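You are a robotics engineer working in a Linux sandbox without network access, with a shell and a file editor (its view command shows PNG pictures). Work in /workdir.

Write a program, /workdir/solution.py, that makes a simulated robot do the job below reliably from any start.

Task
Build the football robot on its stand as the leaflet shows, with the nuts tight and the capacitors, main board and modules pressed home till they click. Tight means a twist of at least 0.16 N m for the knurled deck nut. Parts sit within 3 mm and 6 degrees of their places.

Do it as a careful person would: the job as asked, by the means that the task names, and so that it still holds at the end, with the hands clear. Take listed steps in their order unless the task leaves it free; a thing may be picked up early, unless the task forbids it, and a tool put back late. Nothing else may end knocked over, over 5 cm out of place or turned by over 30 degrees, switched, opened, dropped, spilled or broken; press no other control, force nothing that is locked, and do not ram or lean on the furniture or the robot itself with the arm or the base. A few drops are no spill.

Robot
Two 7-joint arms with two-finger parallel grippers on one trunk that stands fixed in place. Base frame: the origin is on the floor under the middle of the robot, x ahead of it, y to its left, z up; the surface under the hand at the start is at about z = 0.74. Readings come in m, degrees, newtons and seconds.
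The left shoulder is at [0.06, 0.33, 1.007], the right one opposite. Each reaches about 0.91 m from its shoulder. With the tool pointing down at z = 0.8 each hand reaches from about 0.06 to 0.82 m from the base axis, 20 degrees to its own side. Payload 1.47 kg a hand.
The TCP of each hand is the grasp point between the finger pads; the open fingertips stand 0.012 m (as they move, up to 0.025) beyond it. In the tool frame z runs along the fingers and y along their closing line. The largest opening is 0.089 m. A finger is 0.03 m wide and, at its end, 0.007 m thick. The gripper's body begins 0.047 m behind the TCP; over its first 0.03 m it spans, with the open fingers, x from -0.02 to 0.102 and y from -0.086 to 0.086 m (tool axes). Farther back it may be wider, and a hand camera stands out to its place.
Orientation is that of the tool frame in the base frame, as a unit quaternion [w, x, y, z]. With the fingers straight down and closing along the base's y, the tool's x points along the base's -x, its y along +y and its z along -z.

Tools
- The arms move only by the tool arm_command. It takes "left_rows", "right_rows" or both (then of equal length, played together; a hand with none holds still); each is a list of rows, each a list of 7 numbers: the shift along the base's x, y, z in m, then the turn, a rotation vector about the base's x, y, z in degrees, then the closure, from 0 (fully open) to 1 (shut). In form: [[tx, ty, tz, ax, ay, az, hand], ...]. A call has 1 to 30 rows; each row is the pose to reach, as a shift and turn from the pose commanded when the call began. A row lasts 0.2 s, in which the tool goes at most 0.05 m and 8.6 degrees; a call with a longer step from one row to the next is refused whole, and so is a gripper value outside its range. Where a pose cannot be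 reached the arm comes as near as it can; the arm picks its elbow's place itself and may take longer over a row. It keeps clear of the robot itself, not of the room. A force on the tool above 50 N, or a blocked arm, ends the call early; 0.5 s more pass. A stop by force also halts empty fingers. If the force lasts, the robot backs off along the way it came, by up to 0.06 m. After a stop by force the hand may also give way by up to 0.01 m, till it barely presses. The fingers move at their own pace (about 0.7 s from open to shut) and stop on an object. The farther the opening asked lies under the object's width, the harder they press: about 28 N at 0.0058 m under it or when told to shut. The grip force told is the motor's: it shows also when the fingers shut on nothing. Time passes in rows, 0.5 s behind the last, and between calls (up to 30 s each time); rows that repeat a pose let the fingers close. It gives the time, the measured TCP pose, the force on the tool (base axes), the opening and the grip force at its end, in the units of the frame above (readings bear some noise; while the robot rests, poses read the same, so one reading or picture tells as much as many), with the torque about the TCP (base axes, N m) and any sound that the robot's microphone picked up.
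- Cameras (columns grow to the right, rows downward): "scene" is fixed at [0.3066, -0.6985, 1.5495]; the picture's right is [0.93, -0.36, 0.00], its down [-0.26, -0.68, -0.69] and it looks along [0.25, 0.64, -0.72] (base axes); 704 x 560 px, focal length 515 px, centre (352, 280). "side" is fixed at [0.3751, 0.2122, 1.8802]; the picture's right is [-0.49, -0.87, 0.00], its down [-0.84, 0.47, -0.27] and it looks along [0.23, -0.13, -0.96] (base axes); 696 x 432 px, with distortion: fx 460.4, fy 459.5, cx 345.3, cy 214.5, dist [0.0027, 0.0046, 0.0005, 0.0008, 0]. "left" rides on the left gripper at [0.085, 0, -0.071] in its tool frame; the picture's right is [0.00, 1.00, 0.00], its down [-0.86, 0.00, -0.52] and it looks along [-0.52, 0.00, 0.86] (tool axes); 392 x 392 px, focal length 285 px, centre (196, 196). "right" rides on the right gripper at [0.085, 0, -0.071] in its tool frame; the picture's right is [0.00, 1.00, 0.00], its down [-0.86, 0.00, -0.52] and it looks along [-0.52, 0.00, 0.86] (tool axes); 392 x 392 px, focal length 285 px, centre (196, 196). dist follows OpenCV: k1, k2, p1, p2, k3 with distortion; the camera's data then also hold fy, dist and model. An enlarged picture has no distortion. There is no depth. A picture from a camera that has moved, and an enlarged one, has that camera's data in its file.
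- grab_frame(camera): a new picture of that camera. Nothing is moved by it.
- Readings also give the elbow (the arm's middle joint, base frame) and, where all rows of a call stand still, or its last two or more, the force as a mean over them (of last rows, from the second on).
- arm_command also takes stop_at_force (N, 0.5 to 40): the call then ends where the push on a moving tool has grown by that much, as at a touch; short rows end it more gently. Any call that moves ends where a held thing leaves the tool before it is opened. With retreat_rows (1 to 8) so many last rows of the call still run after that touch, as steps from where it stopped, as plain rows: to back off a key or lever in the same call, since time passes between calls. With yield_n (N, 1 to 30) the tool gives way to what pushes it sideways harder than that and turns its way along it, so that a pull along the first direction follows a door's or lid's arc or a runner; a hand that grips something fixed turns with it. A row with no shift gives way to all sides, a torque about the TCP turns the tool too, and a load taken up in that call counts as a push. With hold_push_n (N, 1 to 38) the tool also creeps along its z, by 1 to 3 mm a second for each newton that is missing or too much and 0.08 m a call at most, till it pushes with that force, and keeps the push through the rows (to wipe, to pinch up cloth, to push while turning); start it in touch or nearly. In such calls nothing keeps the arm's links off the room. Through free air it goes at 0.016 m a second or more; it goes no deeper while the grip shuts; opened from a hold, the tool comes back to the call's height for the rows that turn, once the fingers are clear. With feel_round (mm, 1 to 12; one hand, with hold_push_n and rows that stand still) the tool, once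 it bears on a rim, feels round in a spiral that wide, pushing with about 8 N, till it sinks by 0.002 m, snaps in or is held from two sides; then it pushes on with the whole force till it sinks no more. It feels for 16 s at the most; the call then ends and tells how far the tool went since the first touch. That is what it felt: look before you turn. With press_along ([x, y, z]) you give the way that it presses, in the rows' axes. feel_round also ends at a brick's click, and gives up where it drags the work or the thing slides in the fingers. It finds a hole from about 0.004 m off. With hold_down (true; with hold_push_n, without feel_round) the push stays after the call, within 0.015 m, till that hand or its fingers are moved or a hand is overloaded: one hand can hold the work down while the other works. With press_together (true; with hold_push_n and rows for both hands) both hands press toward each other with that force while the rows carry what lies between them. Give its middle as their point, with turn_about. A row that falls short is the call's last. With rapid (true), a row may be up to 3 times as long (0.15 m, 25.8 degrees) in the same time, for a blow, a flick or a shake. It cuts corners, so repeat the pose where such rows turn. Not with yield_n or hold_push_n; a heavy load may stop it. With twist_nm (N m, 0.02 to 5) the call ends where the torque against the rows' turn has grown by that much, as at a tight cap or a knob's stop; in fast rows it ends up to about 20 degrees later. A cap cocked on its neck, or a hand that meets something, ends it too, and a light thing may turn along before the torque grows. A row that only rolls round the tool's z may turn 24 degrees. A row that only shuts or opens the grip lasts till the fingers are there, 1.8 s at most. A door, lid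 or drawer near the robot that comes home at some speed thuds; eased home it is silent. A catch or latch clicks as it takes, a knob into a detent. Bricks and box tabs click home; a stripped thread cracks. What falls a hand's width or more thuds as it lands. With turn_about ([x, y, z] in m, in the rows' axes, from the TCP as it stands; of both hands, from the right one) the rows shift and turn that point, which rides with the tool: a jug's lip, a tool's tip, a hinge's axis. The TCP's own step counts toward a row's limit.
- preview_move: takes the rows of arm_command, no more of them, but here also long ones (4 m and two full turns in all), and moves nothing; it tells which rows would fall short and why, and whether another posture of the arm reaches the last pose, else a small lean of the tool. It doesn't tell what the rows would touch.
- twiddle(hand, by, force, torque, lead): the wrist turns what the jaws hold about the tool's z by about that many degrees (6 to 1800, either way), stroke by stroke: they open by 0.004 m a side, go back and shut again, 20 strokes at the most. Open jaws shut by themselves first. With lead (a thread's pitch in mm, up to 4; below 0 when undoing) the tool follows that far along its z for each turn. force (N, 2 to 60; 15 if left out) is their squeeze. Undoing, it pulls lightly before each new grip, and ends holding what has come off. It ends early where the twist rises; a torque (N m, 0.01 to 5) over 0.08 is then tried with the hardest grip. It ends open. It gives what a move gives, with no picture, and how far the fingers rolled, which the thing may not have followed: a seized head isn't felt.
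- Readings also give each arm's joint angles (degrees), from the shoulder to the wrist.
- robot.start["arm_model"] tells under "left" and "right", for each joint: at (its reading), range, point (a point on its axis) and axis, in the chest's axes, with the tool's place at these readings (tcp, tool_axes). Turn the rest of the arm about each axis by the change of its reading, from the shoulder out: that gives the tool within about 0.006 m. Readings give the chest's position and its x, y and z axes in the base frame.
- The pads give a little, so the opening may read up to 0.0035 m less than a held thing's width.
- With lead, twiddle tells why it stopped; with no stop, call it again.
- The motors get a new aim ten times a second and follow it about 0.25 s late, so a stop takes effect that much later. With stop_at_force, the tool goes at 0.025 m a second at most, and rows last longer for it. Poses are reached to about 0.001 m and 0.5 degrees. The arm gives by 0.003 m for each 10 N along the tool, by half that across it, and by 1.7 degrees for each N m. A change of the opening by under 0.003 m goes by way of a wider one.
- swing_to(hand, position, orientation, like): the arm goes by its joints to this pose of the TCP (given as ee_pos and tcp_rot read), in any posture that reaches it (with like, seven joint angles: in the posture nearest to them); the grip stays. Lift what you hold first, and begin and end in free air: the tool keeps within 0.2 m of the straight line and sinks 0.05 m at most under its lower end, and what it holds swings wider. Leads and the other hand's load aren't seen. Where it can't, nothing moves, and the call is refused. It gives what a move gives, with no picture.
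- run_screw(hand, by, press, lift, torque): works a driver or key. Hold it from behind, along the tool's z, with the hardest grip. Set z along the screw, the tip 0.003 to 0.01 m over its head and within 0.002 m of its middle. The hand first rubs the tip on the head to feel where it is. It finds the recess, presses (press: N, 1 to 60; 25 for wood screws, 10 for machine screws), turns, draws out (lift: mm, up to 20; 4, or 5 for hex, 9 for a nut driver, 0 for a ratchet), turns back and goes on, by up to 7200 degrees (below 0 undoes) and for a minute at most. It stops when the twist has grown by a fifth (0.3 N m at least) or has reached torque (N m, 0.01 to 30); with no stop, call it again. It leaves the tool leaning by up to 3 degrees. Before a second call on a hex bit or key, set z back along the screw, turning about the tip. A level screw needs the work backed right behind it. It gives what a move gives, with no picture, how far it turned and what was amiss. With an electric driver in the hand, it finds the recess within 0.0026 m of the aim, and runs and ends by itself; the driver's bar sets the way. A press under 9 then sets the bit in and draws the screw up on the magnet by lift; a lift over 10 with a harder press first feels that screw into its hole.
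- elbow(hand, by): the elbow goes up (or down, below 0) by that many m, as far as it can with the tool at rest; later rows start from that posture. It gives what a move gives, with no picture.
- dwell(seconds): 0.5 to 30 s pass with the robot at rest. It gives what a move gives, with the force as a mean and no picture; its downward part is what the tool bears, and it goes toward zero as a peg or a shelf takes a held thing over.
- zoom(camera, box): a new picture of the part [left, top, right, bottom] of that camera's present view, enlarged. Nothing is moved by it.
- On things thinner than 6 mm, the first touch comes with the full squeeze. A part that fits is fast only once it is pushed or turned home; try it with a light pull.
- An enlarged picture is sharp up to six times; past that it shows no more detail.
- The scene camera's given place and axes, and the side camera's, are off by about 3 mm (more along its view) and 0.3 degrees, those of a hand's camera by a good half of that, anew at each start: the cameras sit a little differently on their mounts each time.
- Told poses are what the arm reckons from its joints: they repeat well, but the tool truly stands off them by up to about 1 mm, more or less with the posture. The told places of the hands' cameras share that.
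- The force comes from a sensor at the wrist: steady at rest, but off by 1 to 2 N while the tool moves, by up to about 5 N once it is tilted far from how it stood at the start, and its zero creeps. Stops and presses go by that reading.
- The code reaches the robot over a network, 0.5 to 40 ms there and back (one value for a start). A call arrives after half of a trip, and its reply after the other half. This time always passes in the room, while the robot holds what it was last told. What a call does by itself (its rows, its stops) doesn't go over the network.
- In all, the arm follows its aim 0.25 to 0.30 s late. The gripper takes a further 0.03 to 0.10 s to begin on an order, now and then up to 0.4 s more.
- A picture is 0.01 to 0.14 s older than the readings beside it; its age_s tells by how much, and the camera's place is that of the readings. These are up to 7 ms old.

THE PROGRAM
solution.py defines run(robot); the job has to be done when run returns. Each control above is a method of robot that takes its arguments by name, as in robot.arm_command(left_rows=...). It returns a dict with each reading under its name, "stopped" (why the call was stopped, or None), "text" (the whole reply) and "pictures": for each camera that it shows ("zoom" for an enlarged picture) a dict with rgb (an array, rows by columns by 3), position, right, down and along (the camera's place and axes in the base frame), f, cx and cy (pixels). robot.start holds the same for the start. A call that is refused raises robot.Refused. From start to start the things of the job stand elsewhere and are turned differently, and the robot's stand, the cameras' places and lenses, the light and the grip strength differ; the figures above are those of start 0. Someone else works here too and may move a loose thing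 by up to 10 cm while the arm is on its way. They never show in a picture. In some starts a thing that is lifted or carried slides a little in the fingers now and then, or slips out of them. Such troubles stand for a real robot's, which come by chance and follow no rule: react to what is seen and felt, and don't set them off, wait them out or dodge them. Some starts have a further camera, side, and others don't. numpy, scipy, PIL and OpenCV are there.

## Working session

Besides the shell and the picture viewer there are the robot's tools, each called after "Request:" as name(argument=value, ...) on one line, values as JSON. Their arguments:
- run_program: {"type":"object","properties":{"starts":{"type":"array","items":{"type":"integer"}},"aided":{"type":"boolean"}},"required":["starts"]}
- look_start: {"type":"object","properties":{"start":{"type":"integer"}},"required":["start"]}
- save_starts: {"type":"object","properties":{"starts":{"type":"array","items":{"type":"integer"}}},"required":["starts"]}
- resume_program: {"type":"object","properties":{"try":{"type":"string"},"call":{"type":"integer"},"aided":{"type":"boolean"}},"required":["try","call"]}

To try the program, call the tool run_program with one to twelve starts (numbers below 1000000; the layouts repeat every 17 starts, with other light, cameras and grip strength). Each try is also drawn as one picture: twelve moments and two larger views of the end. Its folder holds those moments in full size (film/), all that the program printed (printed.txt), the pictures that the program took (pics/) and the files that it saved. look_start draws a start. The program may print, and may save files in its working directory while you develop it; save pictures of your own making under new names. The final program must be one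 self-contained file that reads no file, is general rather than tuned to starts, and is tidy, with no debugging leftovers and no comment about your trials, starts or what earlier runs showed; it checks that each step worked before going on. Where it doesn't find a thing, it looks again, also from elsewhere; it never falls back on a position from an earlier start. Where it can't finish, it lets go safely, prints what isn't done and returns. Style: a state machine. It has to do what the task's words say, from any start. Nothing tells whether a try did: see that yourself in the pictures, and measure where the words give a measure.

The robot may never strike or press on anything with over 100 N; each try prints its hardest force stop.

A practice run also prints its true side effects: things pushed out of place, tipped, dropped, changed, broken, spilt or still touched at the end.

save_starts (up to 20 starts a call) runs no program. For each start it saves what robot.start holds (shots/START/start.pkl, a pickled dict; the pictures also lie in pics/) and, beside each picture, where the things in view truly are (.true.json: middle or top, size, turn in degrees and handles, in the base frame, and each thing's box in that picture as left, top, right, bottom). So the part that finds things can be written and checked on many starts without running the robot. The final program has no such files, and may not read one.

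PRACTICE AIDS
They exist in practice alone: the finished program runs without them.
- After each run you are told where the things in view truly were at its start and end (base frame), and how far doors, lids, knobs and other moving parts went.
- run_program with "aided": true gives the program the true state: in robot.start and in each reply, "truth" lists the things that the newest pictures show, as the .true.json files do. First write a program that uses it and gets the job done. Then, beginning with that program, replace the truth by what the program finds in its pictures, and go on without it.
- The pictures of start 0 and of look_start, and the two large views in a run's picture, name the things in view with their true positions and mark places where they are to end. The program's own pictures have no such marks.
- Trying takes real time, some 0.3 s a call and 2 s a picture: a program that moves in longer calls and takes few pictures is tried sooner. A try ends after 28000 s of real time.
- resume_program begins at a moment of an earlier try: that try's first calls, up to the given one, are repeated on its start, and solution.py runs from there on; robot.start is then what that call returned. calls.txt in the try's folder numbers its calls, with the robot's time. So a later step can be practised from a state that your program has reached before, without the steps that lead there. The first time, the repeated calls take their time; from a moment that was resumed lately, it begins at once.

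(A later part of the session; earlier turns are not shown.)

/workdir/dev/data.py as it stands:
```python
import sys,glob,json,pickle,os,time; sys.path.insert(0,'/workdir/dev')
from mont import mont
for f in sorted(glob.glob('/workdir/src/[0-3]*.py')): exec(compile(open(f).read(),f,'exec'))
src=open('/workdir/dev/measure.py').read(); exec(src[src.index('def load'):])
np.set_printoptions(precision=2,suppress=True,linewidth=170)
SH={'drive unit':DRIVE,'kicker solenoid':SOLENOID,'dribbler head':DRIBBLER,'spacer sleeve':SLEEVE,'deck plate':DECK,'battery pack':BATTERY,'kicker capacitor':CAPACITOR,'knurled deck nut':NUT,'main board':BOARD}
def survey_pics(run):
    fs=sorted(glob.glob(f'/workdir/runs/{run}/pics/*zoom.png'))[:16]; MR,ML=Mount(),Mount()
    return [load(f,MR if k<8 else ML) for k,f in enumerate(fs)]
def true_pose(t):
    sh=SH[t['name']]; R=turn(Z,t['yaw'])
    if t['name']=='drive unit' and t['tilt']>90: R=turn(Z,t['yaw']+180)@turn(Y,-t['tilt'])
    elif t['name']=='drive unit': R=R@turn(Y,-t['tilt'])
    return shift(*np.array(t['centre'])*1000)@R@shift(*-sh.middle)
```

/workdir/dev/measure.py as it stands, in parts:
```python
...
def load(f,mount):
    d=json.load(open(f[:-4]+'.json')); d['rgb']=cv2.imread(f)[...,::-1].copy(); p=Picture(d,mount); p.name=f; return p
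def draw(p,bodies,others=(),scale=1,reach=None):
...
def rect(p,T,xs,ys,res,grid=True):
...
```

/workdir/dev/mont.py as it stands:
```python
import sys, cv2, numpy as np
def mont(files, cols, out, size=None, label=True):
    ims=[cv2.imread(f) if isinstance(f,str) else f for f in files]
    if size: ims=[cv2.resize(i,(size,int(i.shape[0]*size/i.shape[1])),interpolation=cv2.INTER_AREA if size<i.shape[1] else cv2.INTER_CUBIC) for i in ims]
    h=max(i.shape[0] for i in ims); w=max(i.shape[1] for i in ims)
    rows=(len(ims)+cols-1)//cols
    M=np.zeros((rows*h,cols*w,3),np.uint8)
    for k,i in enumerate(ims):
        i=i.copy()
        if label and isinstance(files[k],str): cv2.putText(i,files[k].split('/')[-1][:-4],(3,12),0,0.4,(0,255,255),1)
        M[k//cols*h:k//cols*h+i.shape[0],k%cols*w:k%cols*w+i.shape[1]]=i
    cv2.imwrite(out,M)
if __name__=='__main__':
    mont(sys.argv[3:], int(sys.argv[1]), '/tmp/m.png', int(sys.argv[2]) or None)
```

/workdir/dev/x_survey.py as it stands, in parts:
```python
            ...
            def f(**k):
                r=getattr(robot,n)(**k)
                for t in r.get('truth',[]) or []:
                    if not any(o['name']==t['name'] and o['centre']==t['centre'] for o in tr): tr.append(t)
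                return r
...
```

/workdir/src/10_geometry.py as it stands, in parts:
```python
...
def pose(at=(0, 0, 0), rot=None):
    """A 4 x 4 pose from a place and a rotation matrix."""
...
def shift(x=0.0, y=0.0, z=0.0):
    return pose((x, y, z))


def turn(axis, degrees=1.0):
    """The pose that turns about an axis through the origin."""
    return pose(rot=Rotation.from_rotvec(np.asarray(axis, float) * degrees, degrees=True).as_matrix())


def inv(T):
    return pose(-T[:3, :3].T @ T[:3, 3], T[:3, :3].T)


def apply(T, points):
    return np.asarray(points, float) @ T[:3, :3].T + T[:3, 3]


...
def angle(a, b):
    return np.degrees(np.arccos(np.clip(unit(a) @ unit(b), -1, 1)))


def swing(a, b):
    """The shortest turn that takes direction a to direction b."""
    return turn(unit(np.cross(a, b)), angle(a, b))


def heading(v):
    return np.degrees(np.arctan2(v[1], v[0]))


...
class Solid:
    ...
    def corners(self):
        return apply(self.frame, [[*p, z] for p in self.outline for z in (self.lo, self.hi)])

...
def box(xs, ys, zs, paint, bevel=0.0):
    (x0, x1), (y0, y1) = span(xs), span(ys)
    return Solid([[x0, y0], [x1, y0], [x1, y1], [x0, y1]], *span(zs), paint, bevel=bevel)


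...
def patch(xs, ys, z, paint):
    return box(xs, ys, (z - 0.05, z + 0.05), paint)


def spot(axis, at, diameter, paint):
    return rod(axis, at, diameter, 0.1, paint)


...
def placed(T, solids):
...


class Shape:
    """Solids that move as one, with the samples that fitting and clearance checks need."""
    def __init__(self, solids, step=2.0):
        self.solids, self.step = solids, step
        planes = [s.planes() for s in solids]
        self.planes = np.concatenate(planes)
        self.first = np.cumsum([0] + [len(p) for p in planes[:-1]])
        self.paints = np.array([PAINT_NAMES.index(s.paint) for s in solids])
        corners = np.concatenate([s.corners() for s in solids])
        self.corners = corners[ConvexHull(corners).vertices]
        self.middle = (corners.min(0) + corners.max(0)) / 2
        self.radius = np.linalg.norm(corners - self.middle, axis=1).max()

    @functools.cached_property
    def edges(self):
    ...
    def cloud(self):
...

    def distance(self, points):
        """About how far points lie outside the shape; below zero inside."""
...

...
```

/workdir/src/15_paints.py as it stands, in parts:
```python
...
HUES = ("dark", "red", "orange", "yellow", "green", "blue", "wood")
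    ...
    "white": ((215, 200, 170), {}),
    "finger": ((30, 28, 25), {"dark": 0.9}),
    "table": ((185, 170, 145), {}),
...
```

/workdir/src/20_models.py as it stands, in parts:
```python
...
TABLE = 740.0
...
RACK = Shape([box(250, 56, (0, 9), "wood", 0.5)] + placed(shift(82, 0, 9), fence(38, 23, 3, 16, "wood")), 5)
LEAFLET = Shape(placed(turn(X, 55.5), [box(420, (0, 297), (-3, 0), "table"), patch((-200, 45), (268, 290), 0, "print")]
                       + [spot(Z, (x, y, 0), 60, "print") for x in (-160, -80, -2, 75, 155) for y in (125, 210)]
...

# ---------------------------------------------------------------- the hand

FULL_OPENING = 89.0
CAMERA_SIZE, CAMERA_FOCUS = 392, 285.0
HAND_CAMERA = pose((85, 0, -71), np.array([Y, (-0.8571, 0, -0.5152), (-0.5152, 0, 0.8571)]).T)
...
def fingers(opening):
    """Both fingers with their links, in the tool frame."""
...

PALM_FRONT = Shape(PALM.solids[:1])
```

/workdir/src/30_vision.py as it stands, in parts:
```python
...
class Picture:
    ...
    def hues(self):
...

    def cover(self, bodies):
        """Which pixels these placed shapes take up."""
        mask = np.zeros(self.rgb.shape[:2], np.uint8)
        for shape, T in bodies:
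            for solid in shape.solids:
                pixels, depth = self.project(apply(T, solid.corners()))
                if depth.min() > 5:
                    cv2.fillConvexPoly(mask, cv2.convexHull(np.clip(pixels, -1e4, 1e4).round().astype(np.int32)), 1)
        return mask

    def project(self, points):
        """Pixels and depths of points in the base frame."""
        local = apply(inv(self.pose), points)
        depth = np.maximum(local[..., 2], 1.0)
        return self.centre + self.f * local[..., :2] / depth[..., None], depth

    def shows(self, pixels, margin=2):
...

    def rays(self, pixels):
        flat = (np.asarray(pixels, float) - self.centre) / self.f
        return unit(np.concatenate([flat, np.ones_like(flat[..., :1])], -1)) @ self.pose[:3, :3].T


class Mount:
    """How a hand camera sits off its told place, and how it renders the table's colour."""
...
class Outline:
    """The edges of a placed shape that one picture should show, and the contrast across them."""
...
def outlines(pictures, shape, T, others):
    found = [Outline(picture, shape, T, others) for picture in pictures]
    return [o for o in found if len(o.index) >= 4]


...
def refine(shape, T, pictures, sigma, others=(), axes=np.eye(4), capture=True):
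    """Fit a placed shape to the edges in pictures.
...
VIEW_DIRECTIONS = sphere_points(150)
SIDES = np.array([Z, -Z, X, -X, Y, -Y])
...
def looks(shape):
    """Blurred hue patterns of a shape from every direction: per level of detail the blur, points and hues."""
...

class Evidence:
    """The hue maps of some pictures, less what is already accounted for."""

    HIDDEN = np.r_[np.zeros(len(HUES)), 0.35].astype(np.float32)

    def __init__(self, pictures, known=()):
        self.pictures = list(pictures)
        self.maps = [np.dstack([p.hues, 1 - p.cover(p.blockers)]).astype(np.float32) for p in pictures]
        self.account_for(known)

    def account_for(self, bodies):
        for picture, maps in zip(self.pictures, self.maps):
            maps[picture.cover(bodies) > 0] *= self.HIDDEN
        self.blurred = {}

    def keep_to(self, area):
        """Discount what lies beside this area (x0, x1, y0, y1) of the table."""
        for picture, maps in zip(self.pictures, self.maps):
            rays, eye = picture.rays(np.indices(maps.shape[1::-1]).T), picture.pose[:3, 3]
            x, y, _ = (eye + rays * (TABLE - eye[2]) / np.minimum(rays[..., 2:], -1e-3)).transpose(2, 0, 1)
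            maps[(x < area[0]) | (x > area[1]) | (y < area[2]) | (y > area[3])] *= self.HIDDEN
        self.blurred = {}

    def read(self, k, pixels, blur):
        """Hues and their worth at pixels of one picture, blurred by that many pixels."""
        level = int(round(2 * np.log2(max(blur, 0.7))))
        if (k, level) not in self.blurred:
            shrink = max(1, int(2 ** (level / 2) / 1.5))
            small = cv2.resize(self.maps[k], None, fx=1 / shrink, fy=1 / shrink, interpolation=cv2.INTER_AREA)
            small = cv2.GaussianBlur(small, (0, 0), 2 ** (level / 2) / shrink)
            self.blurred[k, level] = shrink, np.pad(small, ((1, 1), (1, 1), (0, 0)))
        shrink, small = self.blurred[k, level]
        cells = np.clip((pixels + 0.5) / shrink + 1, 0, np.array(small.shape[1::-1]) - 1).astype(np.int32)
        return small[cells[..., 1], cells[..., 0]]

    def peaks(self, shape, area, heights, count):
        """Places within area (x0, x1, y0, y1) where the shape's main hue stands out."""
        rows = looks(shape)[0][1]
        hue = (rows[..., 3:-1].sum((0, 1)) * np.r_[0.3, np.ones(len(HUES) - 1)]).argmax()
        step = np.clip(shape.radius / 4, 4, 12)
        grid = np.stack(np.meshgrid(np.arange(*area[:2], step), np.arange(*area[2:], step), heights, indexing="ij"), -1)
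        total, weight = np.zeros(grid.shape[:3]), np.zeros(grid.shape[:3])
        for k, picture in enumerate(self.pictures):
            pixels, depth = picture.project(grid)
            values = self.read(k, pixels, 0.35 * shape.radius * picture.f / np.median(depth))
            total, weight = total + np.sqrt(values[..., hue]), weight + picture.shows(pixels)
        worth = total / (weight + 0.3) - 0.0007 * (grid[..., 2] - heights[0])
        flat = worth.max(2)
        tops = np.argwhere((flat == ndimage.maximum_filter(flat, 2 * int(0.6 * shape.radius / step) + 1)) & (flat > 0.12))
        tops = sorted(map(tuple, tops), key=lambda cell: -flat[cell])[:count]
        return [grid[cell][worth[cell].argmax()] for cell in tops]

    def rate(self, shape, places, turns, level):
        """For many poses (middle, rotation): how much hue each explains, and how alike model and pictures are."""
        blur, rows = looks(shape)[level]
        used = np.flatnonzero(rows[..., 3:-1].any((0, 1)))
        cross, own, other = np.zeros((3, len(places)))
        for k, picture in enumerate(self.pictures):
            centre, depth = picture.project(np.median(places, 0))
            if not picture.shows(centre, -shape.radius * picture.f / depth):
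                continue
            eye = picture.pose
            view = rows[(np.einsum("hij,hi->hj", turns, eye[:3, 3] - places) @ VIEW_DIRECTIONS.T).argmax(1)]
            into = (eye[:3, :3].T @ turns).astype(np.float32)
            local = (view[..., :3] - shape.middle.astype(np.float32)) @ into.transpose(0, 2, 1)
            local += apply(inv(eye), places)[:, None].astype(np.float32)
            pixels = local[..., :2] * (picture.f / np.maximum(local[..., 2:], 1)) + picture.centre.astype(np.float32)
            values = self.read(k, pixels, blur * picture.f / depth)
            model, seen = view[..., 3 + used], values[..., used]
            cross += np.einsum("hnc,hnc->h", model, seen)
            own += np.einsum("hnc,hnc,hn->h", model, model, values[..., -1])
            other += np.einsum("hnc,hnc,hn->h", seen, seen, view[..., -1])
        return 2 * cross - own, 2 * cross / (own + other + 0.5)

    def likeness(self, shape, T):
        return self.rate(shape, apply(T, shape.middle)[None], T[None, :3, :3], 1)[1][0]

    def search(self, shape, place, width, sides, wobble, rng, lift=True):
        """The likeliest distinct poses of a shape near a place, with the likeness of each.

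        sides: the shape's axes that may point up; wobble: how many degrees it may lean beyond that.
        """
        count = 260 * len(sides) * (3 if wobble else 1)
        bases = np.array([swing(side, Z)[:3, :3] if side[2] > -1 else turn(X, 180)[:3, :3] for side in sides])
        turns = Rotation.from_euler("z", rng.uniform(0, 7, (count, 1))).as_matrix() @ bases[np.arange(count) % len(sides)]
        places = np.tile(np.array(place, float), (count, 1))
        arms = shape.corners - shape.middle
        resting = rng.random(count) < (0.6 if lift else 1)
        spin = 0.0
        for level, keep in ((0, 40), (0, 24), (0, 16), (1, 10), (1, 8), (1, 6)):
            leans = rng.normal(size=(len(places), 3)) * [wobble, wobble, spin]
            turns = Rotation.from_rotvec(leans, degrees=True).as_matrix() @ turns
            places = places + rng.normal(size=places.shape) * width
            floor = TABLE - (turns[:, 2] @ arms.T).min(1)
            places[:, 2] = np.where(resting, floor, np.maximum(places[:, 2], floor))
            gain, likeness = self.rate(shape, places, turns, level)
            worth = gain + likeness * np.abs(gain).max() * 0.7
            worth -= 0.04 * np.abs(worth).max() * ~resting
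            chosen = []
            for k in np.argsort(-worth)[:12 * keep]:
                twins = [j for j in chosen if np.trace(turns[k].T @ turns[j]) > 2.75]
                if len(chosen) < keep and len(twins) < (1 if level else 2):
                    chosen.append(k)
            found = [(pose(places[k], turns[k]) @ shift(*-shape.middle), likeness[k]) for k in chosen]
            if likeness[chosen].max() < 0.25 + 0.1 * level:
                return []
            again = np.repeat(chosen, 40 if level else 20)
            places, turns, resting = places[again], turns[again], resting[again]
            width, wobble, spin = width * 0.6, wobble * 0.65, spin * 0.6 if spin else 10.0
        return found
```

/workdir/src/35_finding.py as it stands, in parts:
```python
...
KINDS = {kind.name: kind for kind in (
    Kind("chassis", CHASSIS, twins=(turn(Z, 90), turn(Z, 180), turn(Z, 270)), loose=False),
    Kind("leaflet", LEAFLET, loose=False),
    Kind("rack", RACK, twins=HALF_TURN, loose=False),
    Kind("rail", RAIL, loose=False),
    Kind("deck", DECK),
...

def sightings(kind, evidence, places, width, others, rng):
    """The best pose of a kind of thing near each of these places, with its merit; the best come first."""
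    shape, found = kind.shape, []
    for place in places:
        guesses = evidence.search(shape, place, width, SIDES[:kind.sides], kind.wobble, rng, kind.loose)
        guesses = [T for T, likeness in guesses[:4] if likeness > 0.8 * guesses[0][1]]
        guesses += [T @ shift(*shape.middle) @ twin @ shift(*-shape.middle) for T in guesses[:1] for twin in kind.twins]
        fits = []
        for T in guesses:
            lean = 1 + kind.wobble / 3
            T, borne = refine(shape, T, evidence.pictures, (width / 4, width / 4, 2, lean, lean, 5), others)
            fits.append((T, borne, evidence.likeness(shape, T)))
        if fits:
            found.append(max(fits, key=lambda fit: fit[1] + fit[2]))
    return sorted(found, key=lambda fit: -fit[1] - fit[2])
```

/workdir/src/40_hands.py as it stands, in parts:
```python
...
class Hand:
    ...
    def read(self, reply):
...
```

View /tmp/m.png

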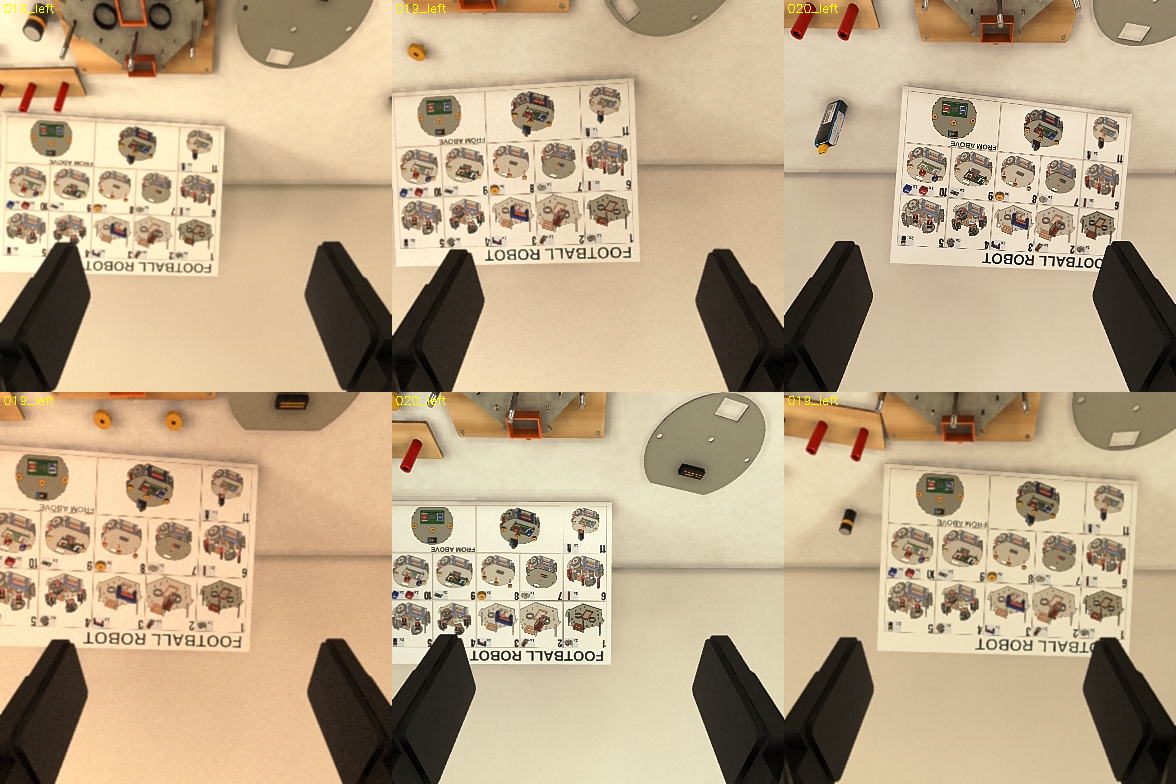

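```bash
cd /workdir && cat >> dev/data.py <<'E'
TN={'drive unit':'drive','kicker solenoid':'solenoid','dribbler head':'dribbler','spacer sleeve':'sleeve','deck plate':'deck','battery pack':'battery','kicker capacitor':'capacitor','knurled deck nut':'nut','main board':'board'}
def survey9(run):
    fs=[f for f in sorted(glob.glob(f'/workdir/runs/{run}/pics/*.png')) if '/000_' not in f][:17]; ML,MR=Mount(),Mount()
    pics=[load(f,ML if k<9 else MR) for k,f in enumerate(fs)]
    for p in pics:
        p.tool=p.told@inv(HAND_CAMERA); p.blockers=[(fingers(89),p.tool)]
    for m in (ML,MR):
        g=np.array([[x,y,TABLE] for x in range(420,720,10) for y in range(-500,500,10)]); c=[]
        for p in pics:
            if p.mount is m:
                uv,_=p.project(g); uv=uv[p.shows(uv)].astype(int); c.append(p.rgb[uv[:,1],uv[:,0]])
        m.white=np.median(np.concatenate(c),0)
    return pics
E
cat > /tmp/t.py <<'E'
exec(open('/workdir/dev/data.py').read())
from scipy.optimize import least_squares
ims=[]
for run,uv in (('009_start19',[(1131-784,113),(903-784,86),(890-784,262)]),('009_start24',[(1137-784,481-392),(885-784,464-392),(877-784,650-392)]),('009_start18',[(633-392,78),(393-392,93),(396-392,266)])):
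    pics=survey9(run); p=pics[8]
    def T(a): return shift(a[0],a[1],750)@turn(Z,a[2])@turn(X,55.5)
    r=least_squares(lambda a:(p.project(apply(T(a),[[-210,0,0],[210,0,0],[210,297,0]]))[0]-uv).ravel(),[800,0,-90])
    print(r.x,r.fun)
    sh=Shape([box(420,(0,297),(-3,0),'white')],8)
    T2,b=refine(sh,T(r.x),pics,(6,6,6,3,3,3)); print(T2[:3,3],Rotation.from_matrix(T2[:3,:3]).as_euler('ZYX',degrees=True),b)
    im=rect(p,T2,(-230,230),(-20,320),0.75,False)
    for x in range(-200,201,50):
        for y in range(0,301,50): cv2.drawMarker(im,(int((x+230)/.75),int((320-y)/.75)),(0,200,0),0,7)
    ims.append(im)
mont(ims[:2],2,'/tmp/m.png')
E
python /tmp/t.py
```

```text
[792.12 107.17 -98.65] [ 1.35  1.58 -1.97  0.55  0.8  -2.39]
[794.53 107.12 756.19] [-98.58   0.18  54.68] 0.6523695816249497
[748.02  81.58 -94.44] [ 0.42  1.36 -2.46  0.2   2.22 -3.24]
[743.01  83.33 753.38] [-94.23   0.04  57.79] 0.6130794153678425
[ 758.35 -104.3   -86.48] [ 1.06  2.72 -6.98 -0.32  6.21 -3.75]
[ 749.88 -106.12  756.89] [-87.    -1.88  52.16] 0.5773528475471984
```

View /tmp/m.png

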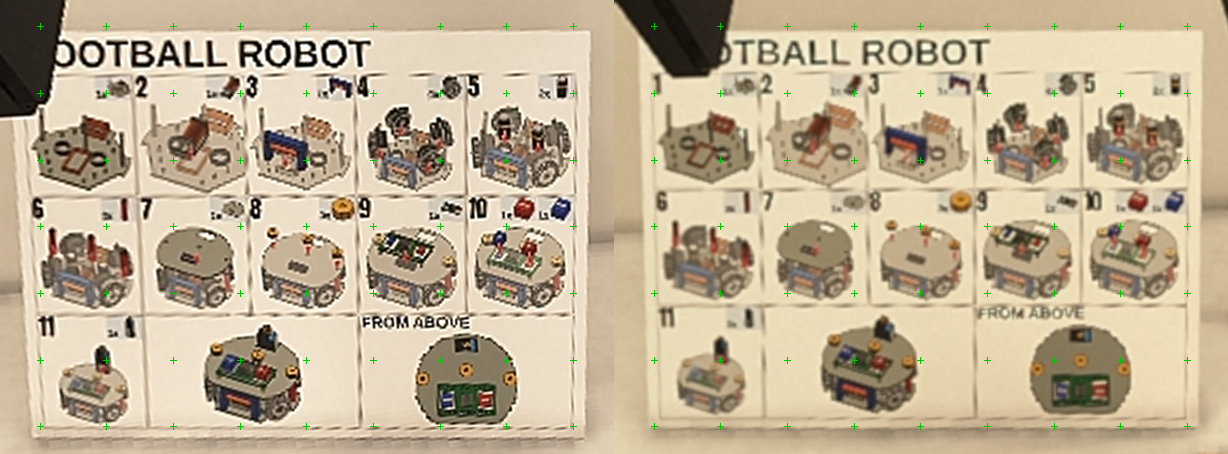

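```bash
cd /workdir && python - <<'E'
import re
s=open('src/20_models.py').read()
old=s[s.index("LEAFLET = "):s.index("\n\n\n# ---------------------------------------------------------------- the hand")] if "\n\n\n# ---------------------------------------------------------------- the hand" in s else None
print(repr(s[s.index("LEAFLET = "):s.index("FULL_OPENING")]))
new='''LEAFLET = Shape(placed(turn(X, 55.5), [box(420, (10, 312), (-3, 0), "paper"), patch((-200, 48), (287, 307), 0, "print")]
                       + [spot(Z, (82 * column, y, 0), 62, "print") for column in range(-2, 3) for y in (133, 225)]
                       + [spot(Z, (x, 50, 0), size, "print") for x, size in ((-160, 45), (-40, 68), (119, 68))]), 8)


# ---------------------------------------------------------------- the hand

'''
s=s[:s.index("LEAFLET = ")]+new+s[s.index("FULL_OPENING = "):]
s=s.replace("6)\n\nPALM_FRONT","6)\nPALM_FRONT")
open('src/20_models.py','w').write(s)

s=open('src/15_paints.py').read()
s=s.replace('''    "finger":''','''    "paper": ((215, 200, 170), {}),
    "finger":''')
s=s.replace('''SHINY =''','''# The hues that a paint may give rise to under any light.
PAINT_SPILL = {"wood": [2, 3, 6], "metal": [0, 6], "black": [0], "orange": [0, 1, 2, 3, 6], "red": [0, 1, 2],
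               "yellow": [2, 3, 6], "green": [0, 4], "blue": [0, 5], "teal": [0, 5], "white": [], "table": []}
SHINY =''')
open('src/15_paints.py','w').write(s)

s=open('src/10_geometry.py').read()
s=s.replace('''        self.radius = np.linalg.norm(corners - self.middle, axis=1).max()
''','''        self.radius = np.linalg.norm(corners - self.middle, axis=1).max()
        self.round = all(s.radius and abs(s.frame[2, 2]) > 0.99 for s in solids)
''')
open('src/10_geometry.py','w').write(s)

s=open('src/30_vision.py').read()
a=s.index("    def cover(self"); b=s.index("    def project(self")
s=s[:a]+'''    def cover(self, bodies, paint=None):
        """Which pixels these placed shapes take up, or their solids of one paint."""
        mask = np.zeros(self.rgb.shape[:2], np.uint8)
        for shape, T in bodies:
            for solid in (s for s in shape.solids if paint in (None, s.paint)):
                pixels, depth = self.project(apply(T, solid.corners()))
                if depth.min() > 5:
                    cv2.fillConvexPoly(mask, cv2.convexHull(np.clip(pixels, -1e4, 1e4).round().astype(np.int32)), 1)
        return cv2.dilate(mask, np.ones((5, 5), np.uint8)) > 0

'''+s[b:]
a=s.index("class Evidence:")
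s=s[:a]+'''class Evidence:
    """The hue maps of some pictures and what each is worth, less what is already accounted for."""

    def __init__(self, pictures, known=()):
        self.pictures = list(pictures)
        self.hues = [p.hues * ~p.cover(p.blockers)[..., None] for p in pictures]
        self.worth = [np.ones_like(p.hues) * ~p.cover(p.blockers)[..., None] for p in pictures]
        self.account_for(known)

    def discount(self, k, mask, hues):
        rows, columns = np.nonzero(mask)
        for hue in hues:
            self.hues[k][rows, columns, hue] = 0
            self.worth[k][rows, columns, hue] = np.minimum(self.worth[k][rows, columns, hue], 0.3)

    def account_for(self, bodies):
        self.blurred = {}
        for k, picture in enumerate(self.pictures):
            near = [(shape, T) for shape, T in bodies if picture.may_show(shape, T)]
            for paint in {solid.paint for shape, _ in near for solid in shape.solids}:
                self.discount(k, picture.cover(near, paint), PAINT_SPILL.get(paint, range(len(HUES))))

    def keep_to(self, area):
        """Discount what lies beside this area (x0, x1, y0, y1) of the table."""
        self.blurred = {}
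        for k, picture in enumerate(self.pictures):
            rays, eye = picture.rays(np.indices(picture.rgb.shape[1::-1]).T), picture.pose[:3, 3]
            x, y, _ = (eye + rays * (TABLE - eye[2]) / np.minimum(rays[..., 2:], -1e-3)).transpose(2, 0, 1)
            self.discount(k, (x < area[0]) | (x > area[1]) | (y < area[2]) | (y > area[3]), range(len(HUES)))

    def read(self, k, pixels, blur, hues):
        """These hues and their worth at pixels of one picture, blurred by that many pixels."""
        key = k, int(round(2 * np.log2(max(blur, 0.7)))), *hues
        if key not in self.blurred:
            blur = 2 ** (key[1] / 2)
            shrink, layers = max(1, int(blur / 1.5)), []
            for layer in [maps[k][..., hue] for maps in (self.hues, self.worth) for hue in hues]:
                small = cv2.resize(layer, None, fx=1 / shrink, fy=1 / shrink, interpolation=cv2.INTER_AREA)
                layers.append(np.pad(cv2.GaussianBlur(small, (0, 0), blur / shrink), 1))
            self.blurred[key] = shrink, np.dstack(layers)
        shrink, small = self.blurred[key]
        cells = np.clip((pixels + 0.5) / shrink + 1, 0, np.array(small.shape[1::-1]) - 1).astype(np.int32)
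        return np.split(small[cells[..., 1], cells[..., 0]], 2, -1)

    def peaks(self, shape, area, heights, count):
        """Places within area (x0, x1, y0, y1) where the shape's main hue stands out."""
        rows = looks(shape)[0][1]
        hue = (rows[..., 3:-1].sum((0, 1)) * np.r_[0.3, np.ones(len(HUES) - 1)]).argmax()
        step = np.clip(shape.radius / 4, 4, 12)
        grid = np.stack(np.meshgrid(np.arange(*area[:2], step), np.arange(*area[2:], step), heights, indexing="ij"), -1)
        total, weight = np.zeros((2, *grid.shape[:3]))
        for k, picture in enumerate(self.pictures):
            pixels, depth = picture.project(grid)
            shown = picture.shows(pixels)
            if shown.any():
                seen, worth = self.read(k, pixels[shown], 0.35 * shape.radius * picture.f / np.median(depth[shown]), [hue])
                total[shown] += np.sqrt(seen[:, 0])
                weight[shown] += worth[:, 0]
        score = total / (weight + 0.7) - 0.0007 * (grid[..., 2] - heights[0])
        flat = score.max(2)
        tops = np.argwhere((flat == ndimage.maximum_filter(flat, 2 * int(0.6 * shape.radius / step) + 1)) & (flat > 0.1))
        tops = sorted(map(tuple, tops), key=lambda cell: -flat[cell])[:count]
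        return [grid[cell][score[cell].argmax()] for cell in tops]

    def rate(self, shape, places, turns, level):
        """For many poses (middle, rotation): how much hue each explains, and how alike model and pictures are."""
        blur, rows = looks(shape)[level]
        used = np.flatnonzero(rows[..., 3:-1].any((0, 1)))
        rows = rows[..., [0, 1, 2, *(3 + used), -1]]
        cross, own, other = np.zeros((3, len(places)))
        for k, picture in enumerate(self.pictures):
            centre, depth = picture.project(np.median(places, 0))
            if not picture.shows(centre, -0.7 * shape.radius * picture.f / depth):
                continue
            eye = picture.pose
            view = rows[(np.einsum("hij,hi->hj", turns, eye[:3, 3] - places) @ VIEW_DIRECTIONS.T).argmax(1)]
            into = (eye[:3, :3].T @ turns).astype(np.float32)
            local = (view[..., :3] - shape.middle.astype(np.float32)) @ into.transpose(0, 2, 1)
            local += apply(inv(eye), places)[:, None].astype(np.float32)
            pixels = local[..., :2] * (picture.f / np.maximum(local[..., 2:], 1)) + picture.centre.astype(np.float32)
            seen, worth = self.read(k, pixels, blur * picture.f / depth, used)
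            model = view[..., 3:-1]
            cross += np.einsum("hnc,hnc->h", model, seen)
            own += np.einsum("hnc,hnc->h", model * model, worth)
            other += np.einsum("hnc,hnc->h", seen * view[..., -1:], seen)
        return 2 * cross - own, 2 * cross / (own + other + 0.5)

    def likeness(self, shape, T):
        return self.rate(shape, apply(T, shape.middle)[None], T[None, :3, :3], 1)[1][0]

    def search(self, shape, place, width, sides, wobble, rng, lift=True):
        """The likeliest distinct poses of a shape near a place, with the likeness of each.

        sides: the shape's axes that may point up; wobble: how many degrees it may lean beyond that.
        """
        count = 260 * len(sides) * (3 if wobble else 1)
        bases = np.array([swing(side, Z)[:3, :3] if side[2] > -1 else turn(X, 180)[:3, :3] for side in sides])
        turns = Rotation.from_euler("z", rng.uniform(0, 7, (count, 1))).as_matrix() @ bases[np.arange(count) % len(sides)]
        places = np.tile(np.array(place, float), (count, 1))
        arms = shape.corners - shape.middle
        resting = rng.random(count) < (0.6 if lift else 1)
        spin = 0.0
        for level, keep in ((0, 40), (0, 24), (0, 16), (1, 10), (1, 8), (1, 6)):
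            leans = rng.normal(size=(len(places), 3)) * [wobble, wobble, spin]
            turns = Rotation.from_rotvec(leans, degrees=True).as_matrix() @ turns
            places = places + rng.normal(size=places.shape) * width
            floor = TABLE - (turns[:, 2] @ arms.T).min(1)
            places[:, 2] = np.where(resting, floor, np.maximum(places[:, 2], floor))
            gain, likeness = self.rate(shape, places, turns, level)
            worth = gain + likeness * np.abs(gain).max() * 0.7
            worth -= 0.04 * np.abs(worth).max() * ~resting
            axes = turns[..., 2] if shape.round else turns.reshape(-1, 9) / np.sqrt(3)
            chosen, twins = [], np.zeros(len(places))
            while len(chosen) < keep and np.isfinite(worth.max()):
                chosen.append(worth.argmax())
                twins += axes @ axes[chosen[-1]] > 0.92
                worth[chosen[-1]] = worth[twins >= (1 if level else 3)] = -np.inf
            found = [(pose(places[k], turns[k]) @ shift(*-shape.middle), likeness[k]) for k in chosen]
            if likeness[chosen].max() < 0.25 + 0.1 * level:
                return []
            again = np.repeat(chosen, 40 if level else 20)
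            places, turns, resting = places[again], turns[again], resting[again]
            width, wobble, spin = width * 0.6, wobble * 0.65, spin * 0.6 if spin else 10.0
        return found
'''
s=s.replace('''    def rays(self''','''    def may_show(self, shape, T):
        centre, depth = self.project(apply(T, shape.middle))
        return depth < shape.radius or self.shows(centre, -1.3 * shape.radius * self.f / depth)

    def rays(self''')
s=s.replace("found = [Outline(picture, shape, T, others) for picture in pictures]","found = [Outline(picture, shape, T, others) for picture in pictures if picture.may_show(shape, T)]")
open('src/30_vision.py','w').write(s)

s=open('src/35_finding.py').read()
s=s[:s.index("def sightings")]+'''def overlap(shape, T, others):
    """How deep a placed shape lies in any of the others."""
    depths = [-other.distance(apply(inv(S) @ T, shape.cloud[::3])).min() for other, S in others
              if np.linalg.norm(apply(T, shape.middle) - apply(S, other.middle)) < shape.radius + other.radius]
    return max(depths, default=0.0)


def best_fit(kind, guesses, evidence, others, width):
    """The guess that the pictures bear out best once it is fitted to their edges, and its merit."""
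    shape, fits = kind.shape, []
    poses = [T for T, likeness in guesses if likeness > 0.8 * guesses[0][1]][:6 if kind.wobble else 3]
    poses += [T for T, _ in guesses[len(poses):] if T[2, 2] > 0.9 and kind.sides > 1][:1]
    poses += [poses[0] @ shift(*shape.middle) @ twin @ shift(*-shape.middle) for twin in kind.twins]
    lean = 1 + kind.wobble / 2
    for T in poses:
        T, borne = refine(shape, T, evidence.pictures, (width / 3, width / 3, width / 5, lean, lean, 5), others)
        plausible = 0.1 * (T[2, 2] > 0.9 and not kind.wobble) - 0.04 * max(overlap(shape, T, others) - 3, 0)
        fits.append((T, borne + evidence.likeness(shape, T) + plausible))
    return max(fits, key=lambda fit: fit[1])


def find(kind, count, evidence, area, others, rng):
    """The poses and merits of up to count things of a kind within an area (x0, x1, y0, y1) of the table."""
    shape, found = kind.shape, []
    width = np.clip(shape.radius / 4, 6, 25)
    heights = TABLE + (max(shape.middle[2], 10) * np.array([0.6, 1, 1.4]) if kind.loose else shape.middle[2:])
    searches = [evidence.search(shape, place, width, SIDES[:kind.sides], kind.wobble, rng, kind.loose)
                for place in evidence.peaks(shape, area, heights, count + 2)]
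    for guesses in sorted(filter(None, searches), key=lambda guesses: -guesses[0][1]):
        if sum(merit > guesses[0][1] + 0.5 for _, merit in found) < count:
            found.append(best_fit(kind, guesses, evidence, others, width))
    kept = []
    for T, merit in sorted(found, key=lambda fit: -fit[1]):
        if all(np.linalg.norm(apply(T, shape.middle) - apply(S, shape.middle)) > 0.7 * shape.radius for S, _ in kept):
            kept.append((T, merit))
    return kept[:count]
'''
open('src/35_finding.py','w').write(s)
E
cat > dev/t_search.py <<'E'
import os; os.environ['OMP_NUM_THREADS']=os.environ['OPENBLAS_NUM_THREADS']='1'
exec(open('/workdir/dev/data.py').read()); cv2.setNumThreads(1)
rng=np.random.default_rng(0)
for run in sys.argv[1:]:
    pics=survey9(run); truth=json.load(open(f'/workdir/runs/{run}/truth.json')); t0=time.time()
    ev=Evidence(pics); known=[]; area=(450,750,-200,200); print(run)
    for kind in KINDS.values():
        t=time.time(); sh=kind.shape
        a=(area[0]-20,)+area[1:] if kind.name!='leaflet' else (750,1000,-250,250)
        fs=find(kind,kind.count,ev,a,known,rng); line=''
        for k,(T,b) in enumerate(fs):
            c=apply(T,sh.middle); tt=[t_ for t_ in truth if TN.get(t_['name'])==kind.name]; e=f'{c.round(0)} yaw {heading(T[:3,0]):.0f}'
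            tilt=angle(T[:3,2],Z)
            if tt:
                t_=min(tt,key=lambda t_:np.linalg.norm(np.array(t_['centre'])*1000-c)); d=np.linalg.norm(c-np.array(t_['centre'])*1000)
                dy=0 if sh.round or tilt>30 else (heading(T[:3,0])-t_['yaw']+180)%360-180
                if kind.name=='dribbler': dy=(dy+90)%180-90
                e=f"e{d:.0f}" if d<6 and abs(tilt-t_['tilt'])<8 and abs(dy)<8 else f"BAD {e} d {d:.0f} tilt {tilt:.0f}/{t_['tilt']} dy {dy:.0f}"
            line+=f' | m {b:.2f} {e}'
        print('  ',kind.name,'MISSING'*(len(fs)<kind.count),line,'t %.0f'%(time.time()-t))
        new=[(sh,f[0]) for f in fs]; known+=new; ev.account_for(new)
        if kind.name=='chassis': x,y=new[0][1][:2,3]; area=(x-238,x+400,y-645,y+645); ev.keep_to(area)
    print('   total',time.time()-t0)
    pickle.dump([(next(k for k,v in KINDS.items() if v.shape is s),T) for s,T in known],open(f'/tmp/{run}.pkl','wb'))
    mont([draw(p,known) for p in pics],5,f'/tmp/{run}.png')
E
python dev/t_search.py 009_start17 009_start18 > /tmp/a.txt 2>&1 & python dev/t_search.py 009_start24 009_start22 > /tmp/b.txt 2>&1; wait; cat /tmp/a.txt /tmp/b.txt
```

```text
'LEAFLET = Shape(placed(turn(X, 55.5), [box(420, (0, 297), (-3, 0), "table"), patch((-200, 45), (268, 290), 0, "print")]\n                       + [spot(Z, (x, y, 0), 60, "print") for x in (-160, -80, -2, 75, 155) for y in (125, 210)]\n                       + [spot(Z, (x, 45, 0), size, "print") for x, size in ((-155, 35), (-40, 65), (120, 65))]), 8)\n\n\n# ---------------------------------------------------------------- the hand\n\n'
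009_start17
   chassis   | m 1.31 [635. -50. 794.] yaw -90 t 17
   leaflet MISSING  t 2
   rack   | m 1.58 [ 767. -286.  746.] yaw -89 t 1
   rail   | m 1.44 [517. 248. 754.] yaw -90 t 1
   deck   | m 1.54 e1 t 2
   board   | m 1.66 [694. 465. 756.] yaw 37 t 2
   dribbler   | m 1.73 e3 t 2
   solenoid   | m 1.41 e3 t 1
   battery   | m 1.47 BAD [ 671. -445.  795.] yaw -101 d 1 tilt 1/0 dy -11 t 2
   drive   | m 1.36 e1 | m 1.31 e2 | m 1.16 BAD [510.  44. 772.] yaw -173 d 5 tilt 19/13 dy 8 | m 1.01 BAD [416. 252. 765.] yaw 45 d 8 tilt 103/95 dy 0 t 18
   sleeve   | m 1.77 e2 | m 1.64 e2 | m 1.63 e5 t 2
   capacitor   | m 1.44 e2 | m 0.89 BAD [501.  61. 765.] yaw 115 d 279 tilt 0/0 dy 0 t 3
   gyro   | m 1.81 [ 532. -240.  748.] yaw 164 t 1
   radio   | m 1.84 [ 699. -288.  748.] yaw -18 t 1
   nut   | m 1.64 e3 | m 1.59 e3 | m 1.37 e2 t 2
   total 58.6011643409729
009_start18
   chassis   | m 1.52 [ 535. -102.  787.] yaw -90 t 3
   leaflet   | m 0.72 [681.  10. 863.] yaw 143 t 1
   rack   | m 1.46 [ 609. -357.  753.] yaw -77 t 1
   rail   | m 1.40 [418. 169. 759.] yaw 90 t 0
   deck   | m 1.08 BAD [297. 326. 745.] yaw 110 d 361 tilt 0/0 dy -114 t 1
   board   | m 1.78 [518. 309. 754.] yaw -9 t 1
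   dribbler   | m 1.75 e3 t 1
   solenoid   | m 1.42 e3 t 1
   battery   | m 1.08 BAD [322.  84. 795.] yaw -46 d 691 tilt 0/90 dy -62 t 2
   drive   | m 1.19 BAD [326. -99. 759.] yaw -119 d 8 tilt 87/95 dy 0 | m 0.85 BAD [ 715. -449.  766.] yaw 102 d 529 tilt 104/95 dy 0 | m 0.82 BAD [761.  45. 772.] yaw 156 d 451 tilt 170/95 dy 0 | m 0.80 BAD [613. 176. 760.] yaw 118 d 291 tilt 100/95 dy 0 t 12
   sleeve   | m 1.41 BAD [ 589. -259.  771.] yaw -144 d 7 tilt 0/0 dy 0 | m 1.40 BAD [ 613. -368.  769.] yaw -174 d 10 tilt 1/0 dy 0 | m 1.29 BAD [ 601. -314.  771.] yaw 26 d 7 tilt 0/0 dy 0 t 1
   capacitor   | m 1.59 e3 | m 1.10 BAD [323.  57. 765.] yaw 36 d 228 tilt 0/0 dy 0 t 1
   gyro   | m 1.73 [ 505. -406.  747.] yaw 77 t 1
   radio   | m 1.78 [ 575. -580.  748.] yaw 169 t 1
   nut   | m 1.25 BAD [ 747. -403.  752.] yaw -84 d 6 tilt 90/0 dy 0 | m 1.18 BAD [ 693. -226.  750.] yaw 28 d 4 tilt 90/0 dy 0 | m 0.88 BAD [ 371. -499.  751.] yaw -114 d 5 tilt 90/0 dy 0 t 1
   total 28.56715989112854
009_start24
   chassis   | m 1.40 [587.  -1. 785.] yaw -90 t 9
   leaflet   | m 0.76 [832.  39. 865.] yaw 28 t 2
   rack   | m 1.56 [ 657. -236.  755.] yaw -100 t 1
   rail   | m 1.49 [495. 341. 751.] yaw 93 t 1
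   deck   | m 0.87 BAD [429. 307. 747.] yaw 89 d 213 tilt 0/0 dy 175 t 3
   board   | m 1.77 [654. 474. 754.] yaw 95 t 2
   dribbler   | m 1.65 e2 t 2
   solenoid   | m 1.51 e1 t 2
   battery   | m 1.10 BAD [595. 231. 798.] yaw 95 d 735 tilt 2/0 dy -101 t 3
   drive   | m 1.49 e1 | m 1.00 BAD [781. 116. 772.] yaw -102 d 356 tilt 144/0 dy 0 | m 0.96 BAD [ 568. -200.  772.] yaw 122 d 28 tilt 157/95 dy 0 | m 0.87 BAD [ 848. -239.  762.] yaw -3 d 295 tilt 93/95 dy 0 t 14
   sleeve   | m 1.45 BAD [ 668. -193.  770.] yaw 27 d 8 tilt 0/0 dy 0 | m 1.45 BAD [ 657. -247.  770.] yaw -101 d 8 tilt 0/0 dy 0 | m 1.42 BAD [ 676. -138.  771.] yaw 48 d 7 tilt 0/0 dy 0 t 1
   capacitor   | m 0.98 BAD [ 694. -500.  797.] yaw 28 d 236 tilt 0/0 dy 0 | m 0.43 BAD [ 538. -248.  765.] yaw 90 d 133 tilt 0/0 dy 0 t 1
   gyro   | m 1.86 [ 744. -320.  748.] yaw 104 t 1
   radio   | m 1.78 [ 501. -431.  747.] yaw 46 t 1
   nut   | m 0.86 BAD [ 438. -204.  759.] yaw -106 d 13 tilt 90/0 dy 0 | m 0.81 BAD [ 433. -413.  751.] yaw -124 d 6 tilt 90/0 dy 0 | m 0.76 BAD [403. -69. 751.] yaw -119 d 6 tilt 90/0 dy 0 t 2
   total 47.113802671432495
009_start22
   chassis   | m 1.55 [ 538. -100.  789.] yaw -90 t 4
   leaflet   | m 1.12 [ 846. -112.  863.] yaw -82 t 2
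   rack   | m 1.63 [ 612. -364.  762.] yaw -87 t 1
   rail   | m 1.37 [419. 195. 752.] yaw 91 t 1
   deck   | m 1.71 e2 t 1
   board   | m 1.82 [561. 318. 758.] yaw -149 t 1
   dribbler   | m 1.76 e3 t 0
   solenoid   | m 1.60 e3 t 1
   battery   | m 1.11 BAD [347.  45. 793.] yaw -97 d 686 tilt 0/0 dy -91 t 1
   drive   | m 1.35 e3 | m 1.24 BAD [398. 155. 777.] yaw 177 d 4 tilt 9/0 dy -3 | m 0.82 BAD [ 624. -598.  775.] yaw 47 d 697 tilt 164/95 dy 0 | m 0.69 BAD [ 416. -353.  774.] yaw 5 d 399 tilt 167/95 dy 0 t 7
   sleeve   | m 1.39 BAD [ 610. -259.  769.] yaw -151 d 10 tilt 0/0 dy 0 | m 1.28 BAD [ 612. -318.  769.] yaw -114 d 10 tilt 0/0 dy 0 | m 1.04 BAD [ 677. -288.  769.] yaw 121 d 75 tilt 0/0 dy 0 t 1
   capacitor   | m 1.60 e4 | m 1.11 BAD [379. 225. 765.] yaw 16 d 566 tilt 1/0 dy 0 t 1
   gyro   | m 1.52 [ 682. -294.  750.] yaw 8 t 1
   radio   | m 1.85 [ 436. -499.  747.] yaw 53 t 1
   nut   | m 1.36 BAD [ 649. -603.  751.] yaw 92 d 197 tilt 90/0 dy 0 | m 1.18 BAD [ 525. -303.  751.] yaw -77 d 6 tilt 90/0 dy 0 | m 1.11 BAD [ 496. -484.  752.] yaw -60 d 6 tilt 90/0 dy 0 t 1
   total 26.90289545059204
```

```bash
cd /workdir && cat > /tmp/t.py <<'E'
exec(open('/workdir/dev/data.py').read())
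C=np.array([[255,255,255],[255,0,0],[255,128,0],[255,255,0],[0,255,0],[0,80,255],[120,70,30]],float)
ims=[]
for run,ks in (('009_start24',(5,6,8,11,12,13)),('009_start18',(5,7,8,11,12,13))):
    pics=survey9(run); print(pics[0].mount.white,pics[-1].mount.white)
    ims+=[pics[k].rgb[...,::-1] for k in ks]+[np.clip(pics[k].hues@C,0,255).astype(np.uint8)[...,::-1] for k in ks]
mont(ims,6,'/tmp/m.png',300)
E
python /tmp/t.py
```

```text
[218. 174. 130.] [198. 170. 140.]
[217. 196. 164.] [198. 161. 136.]
```

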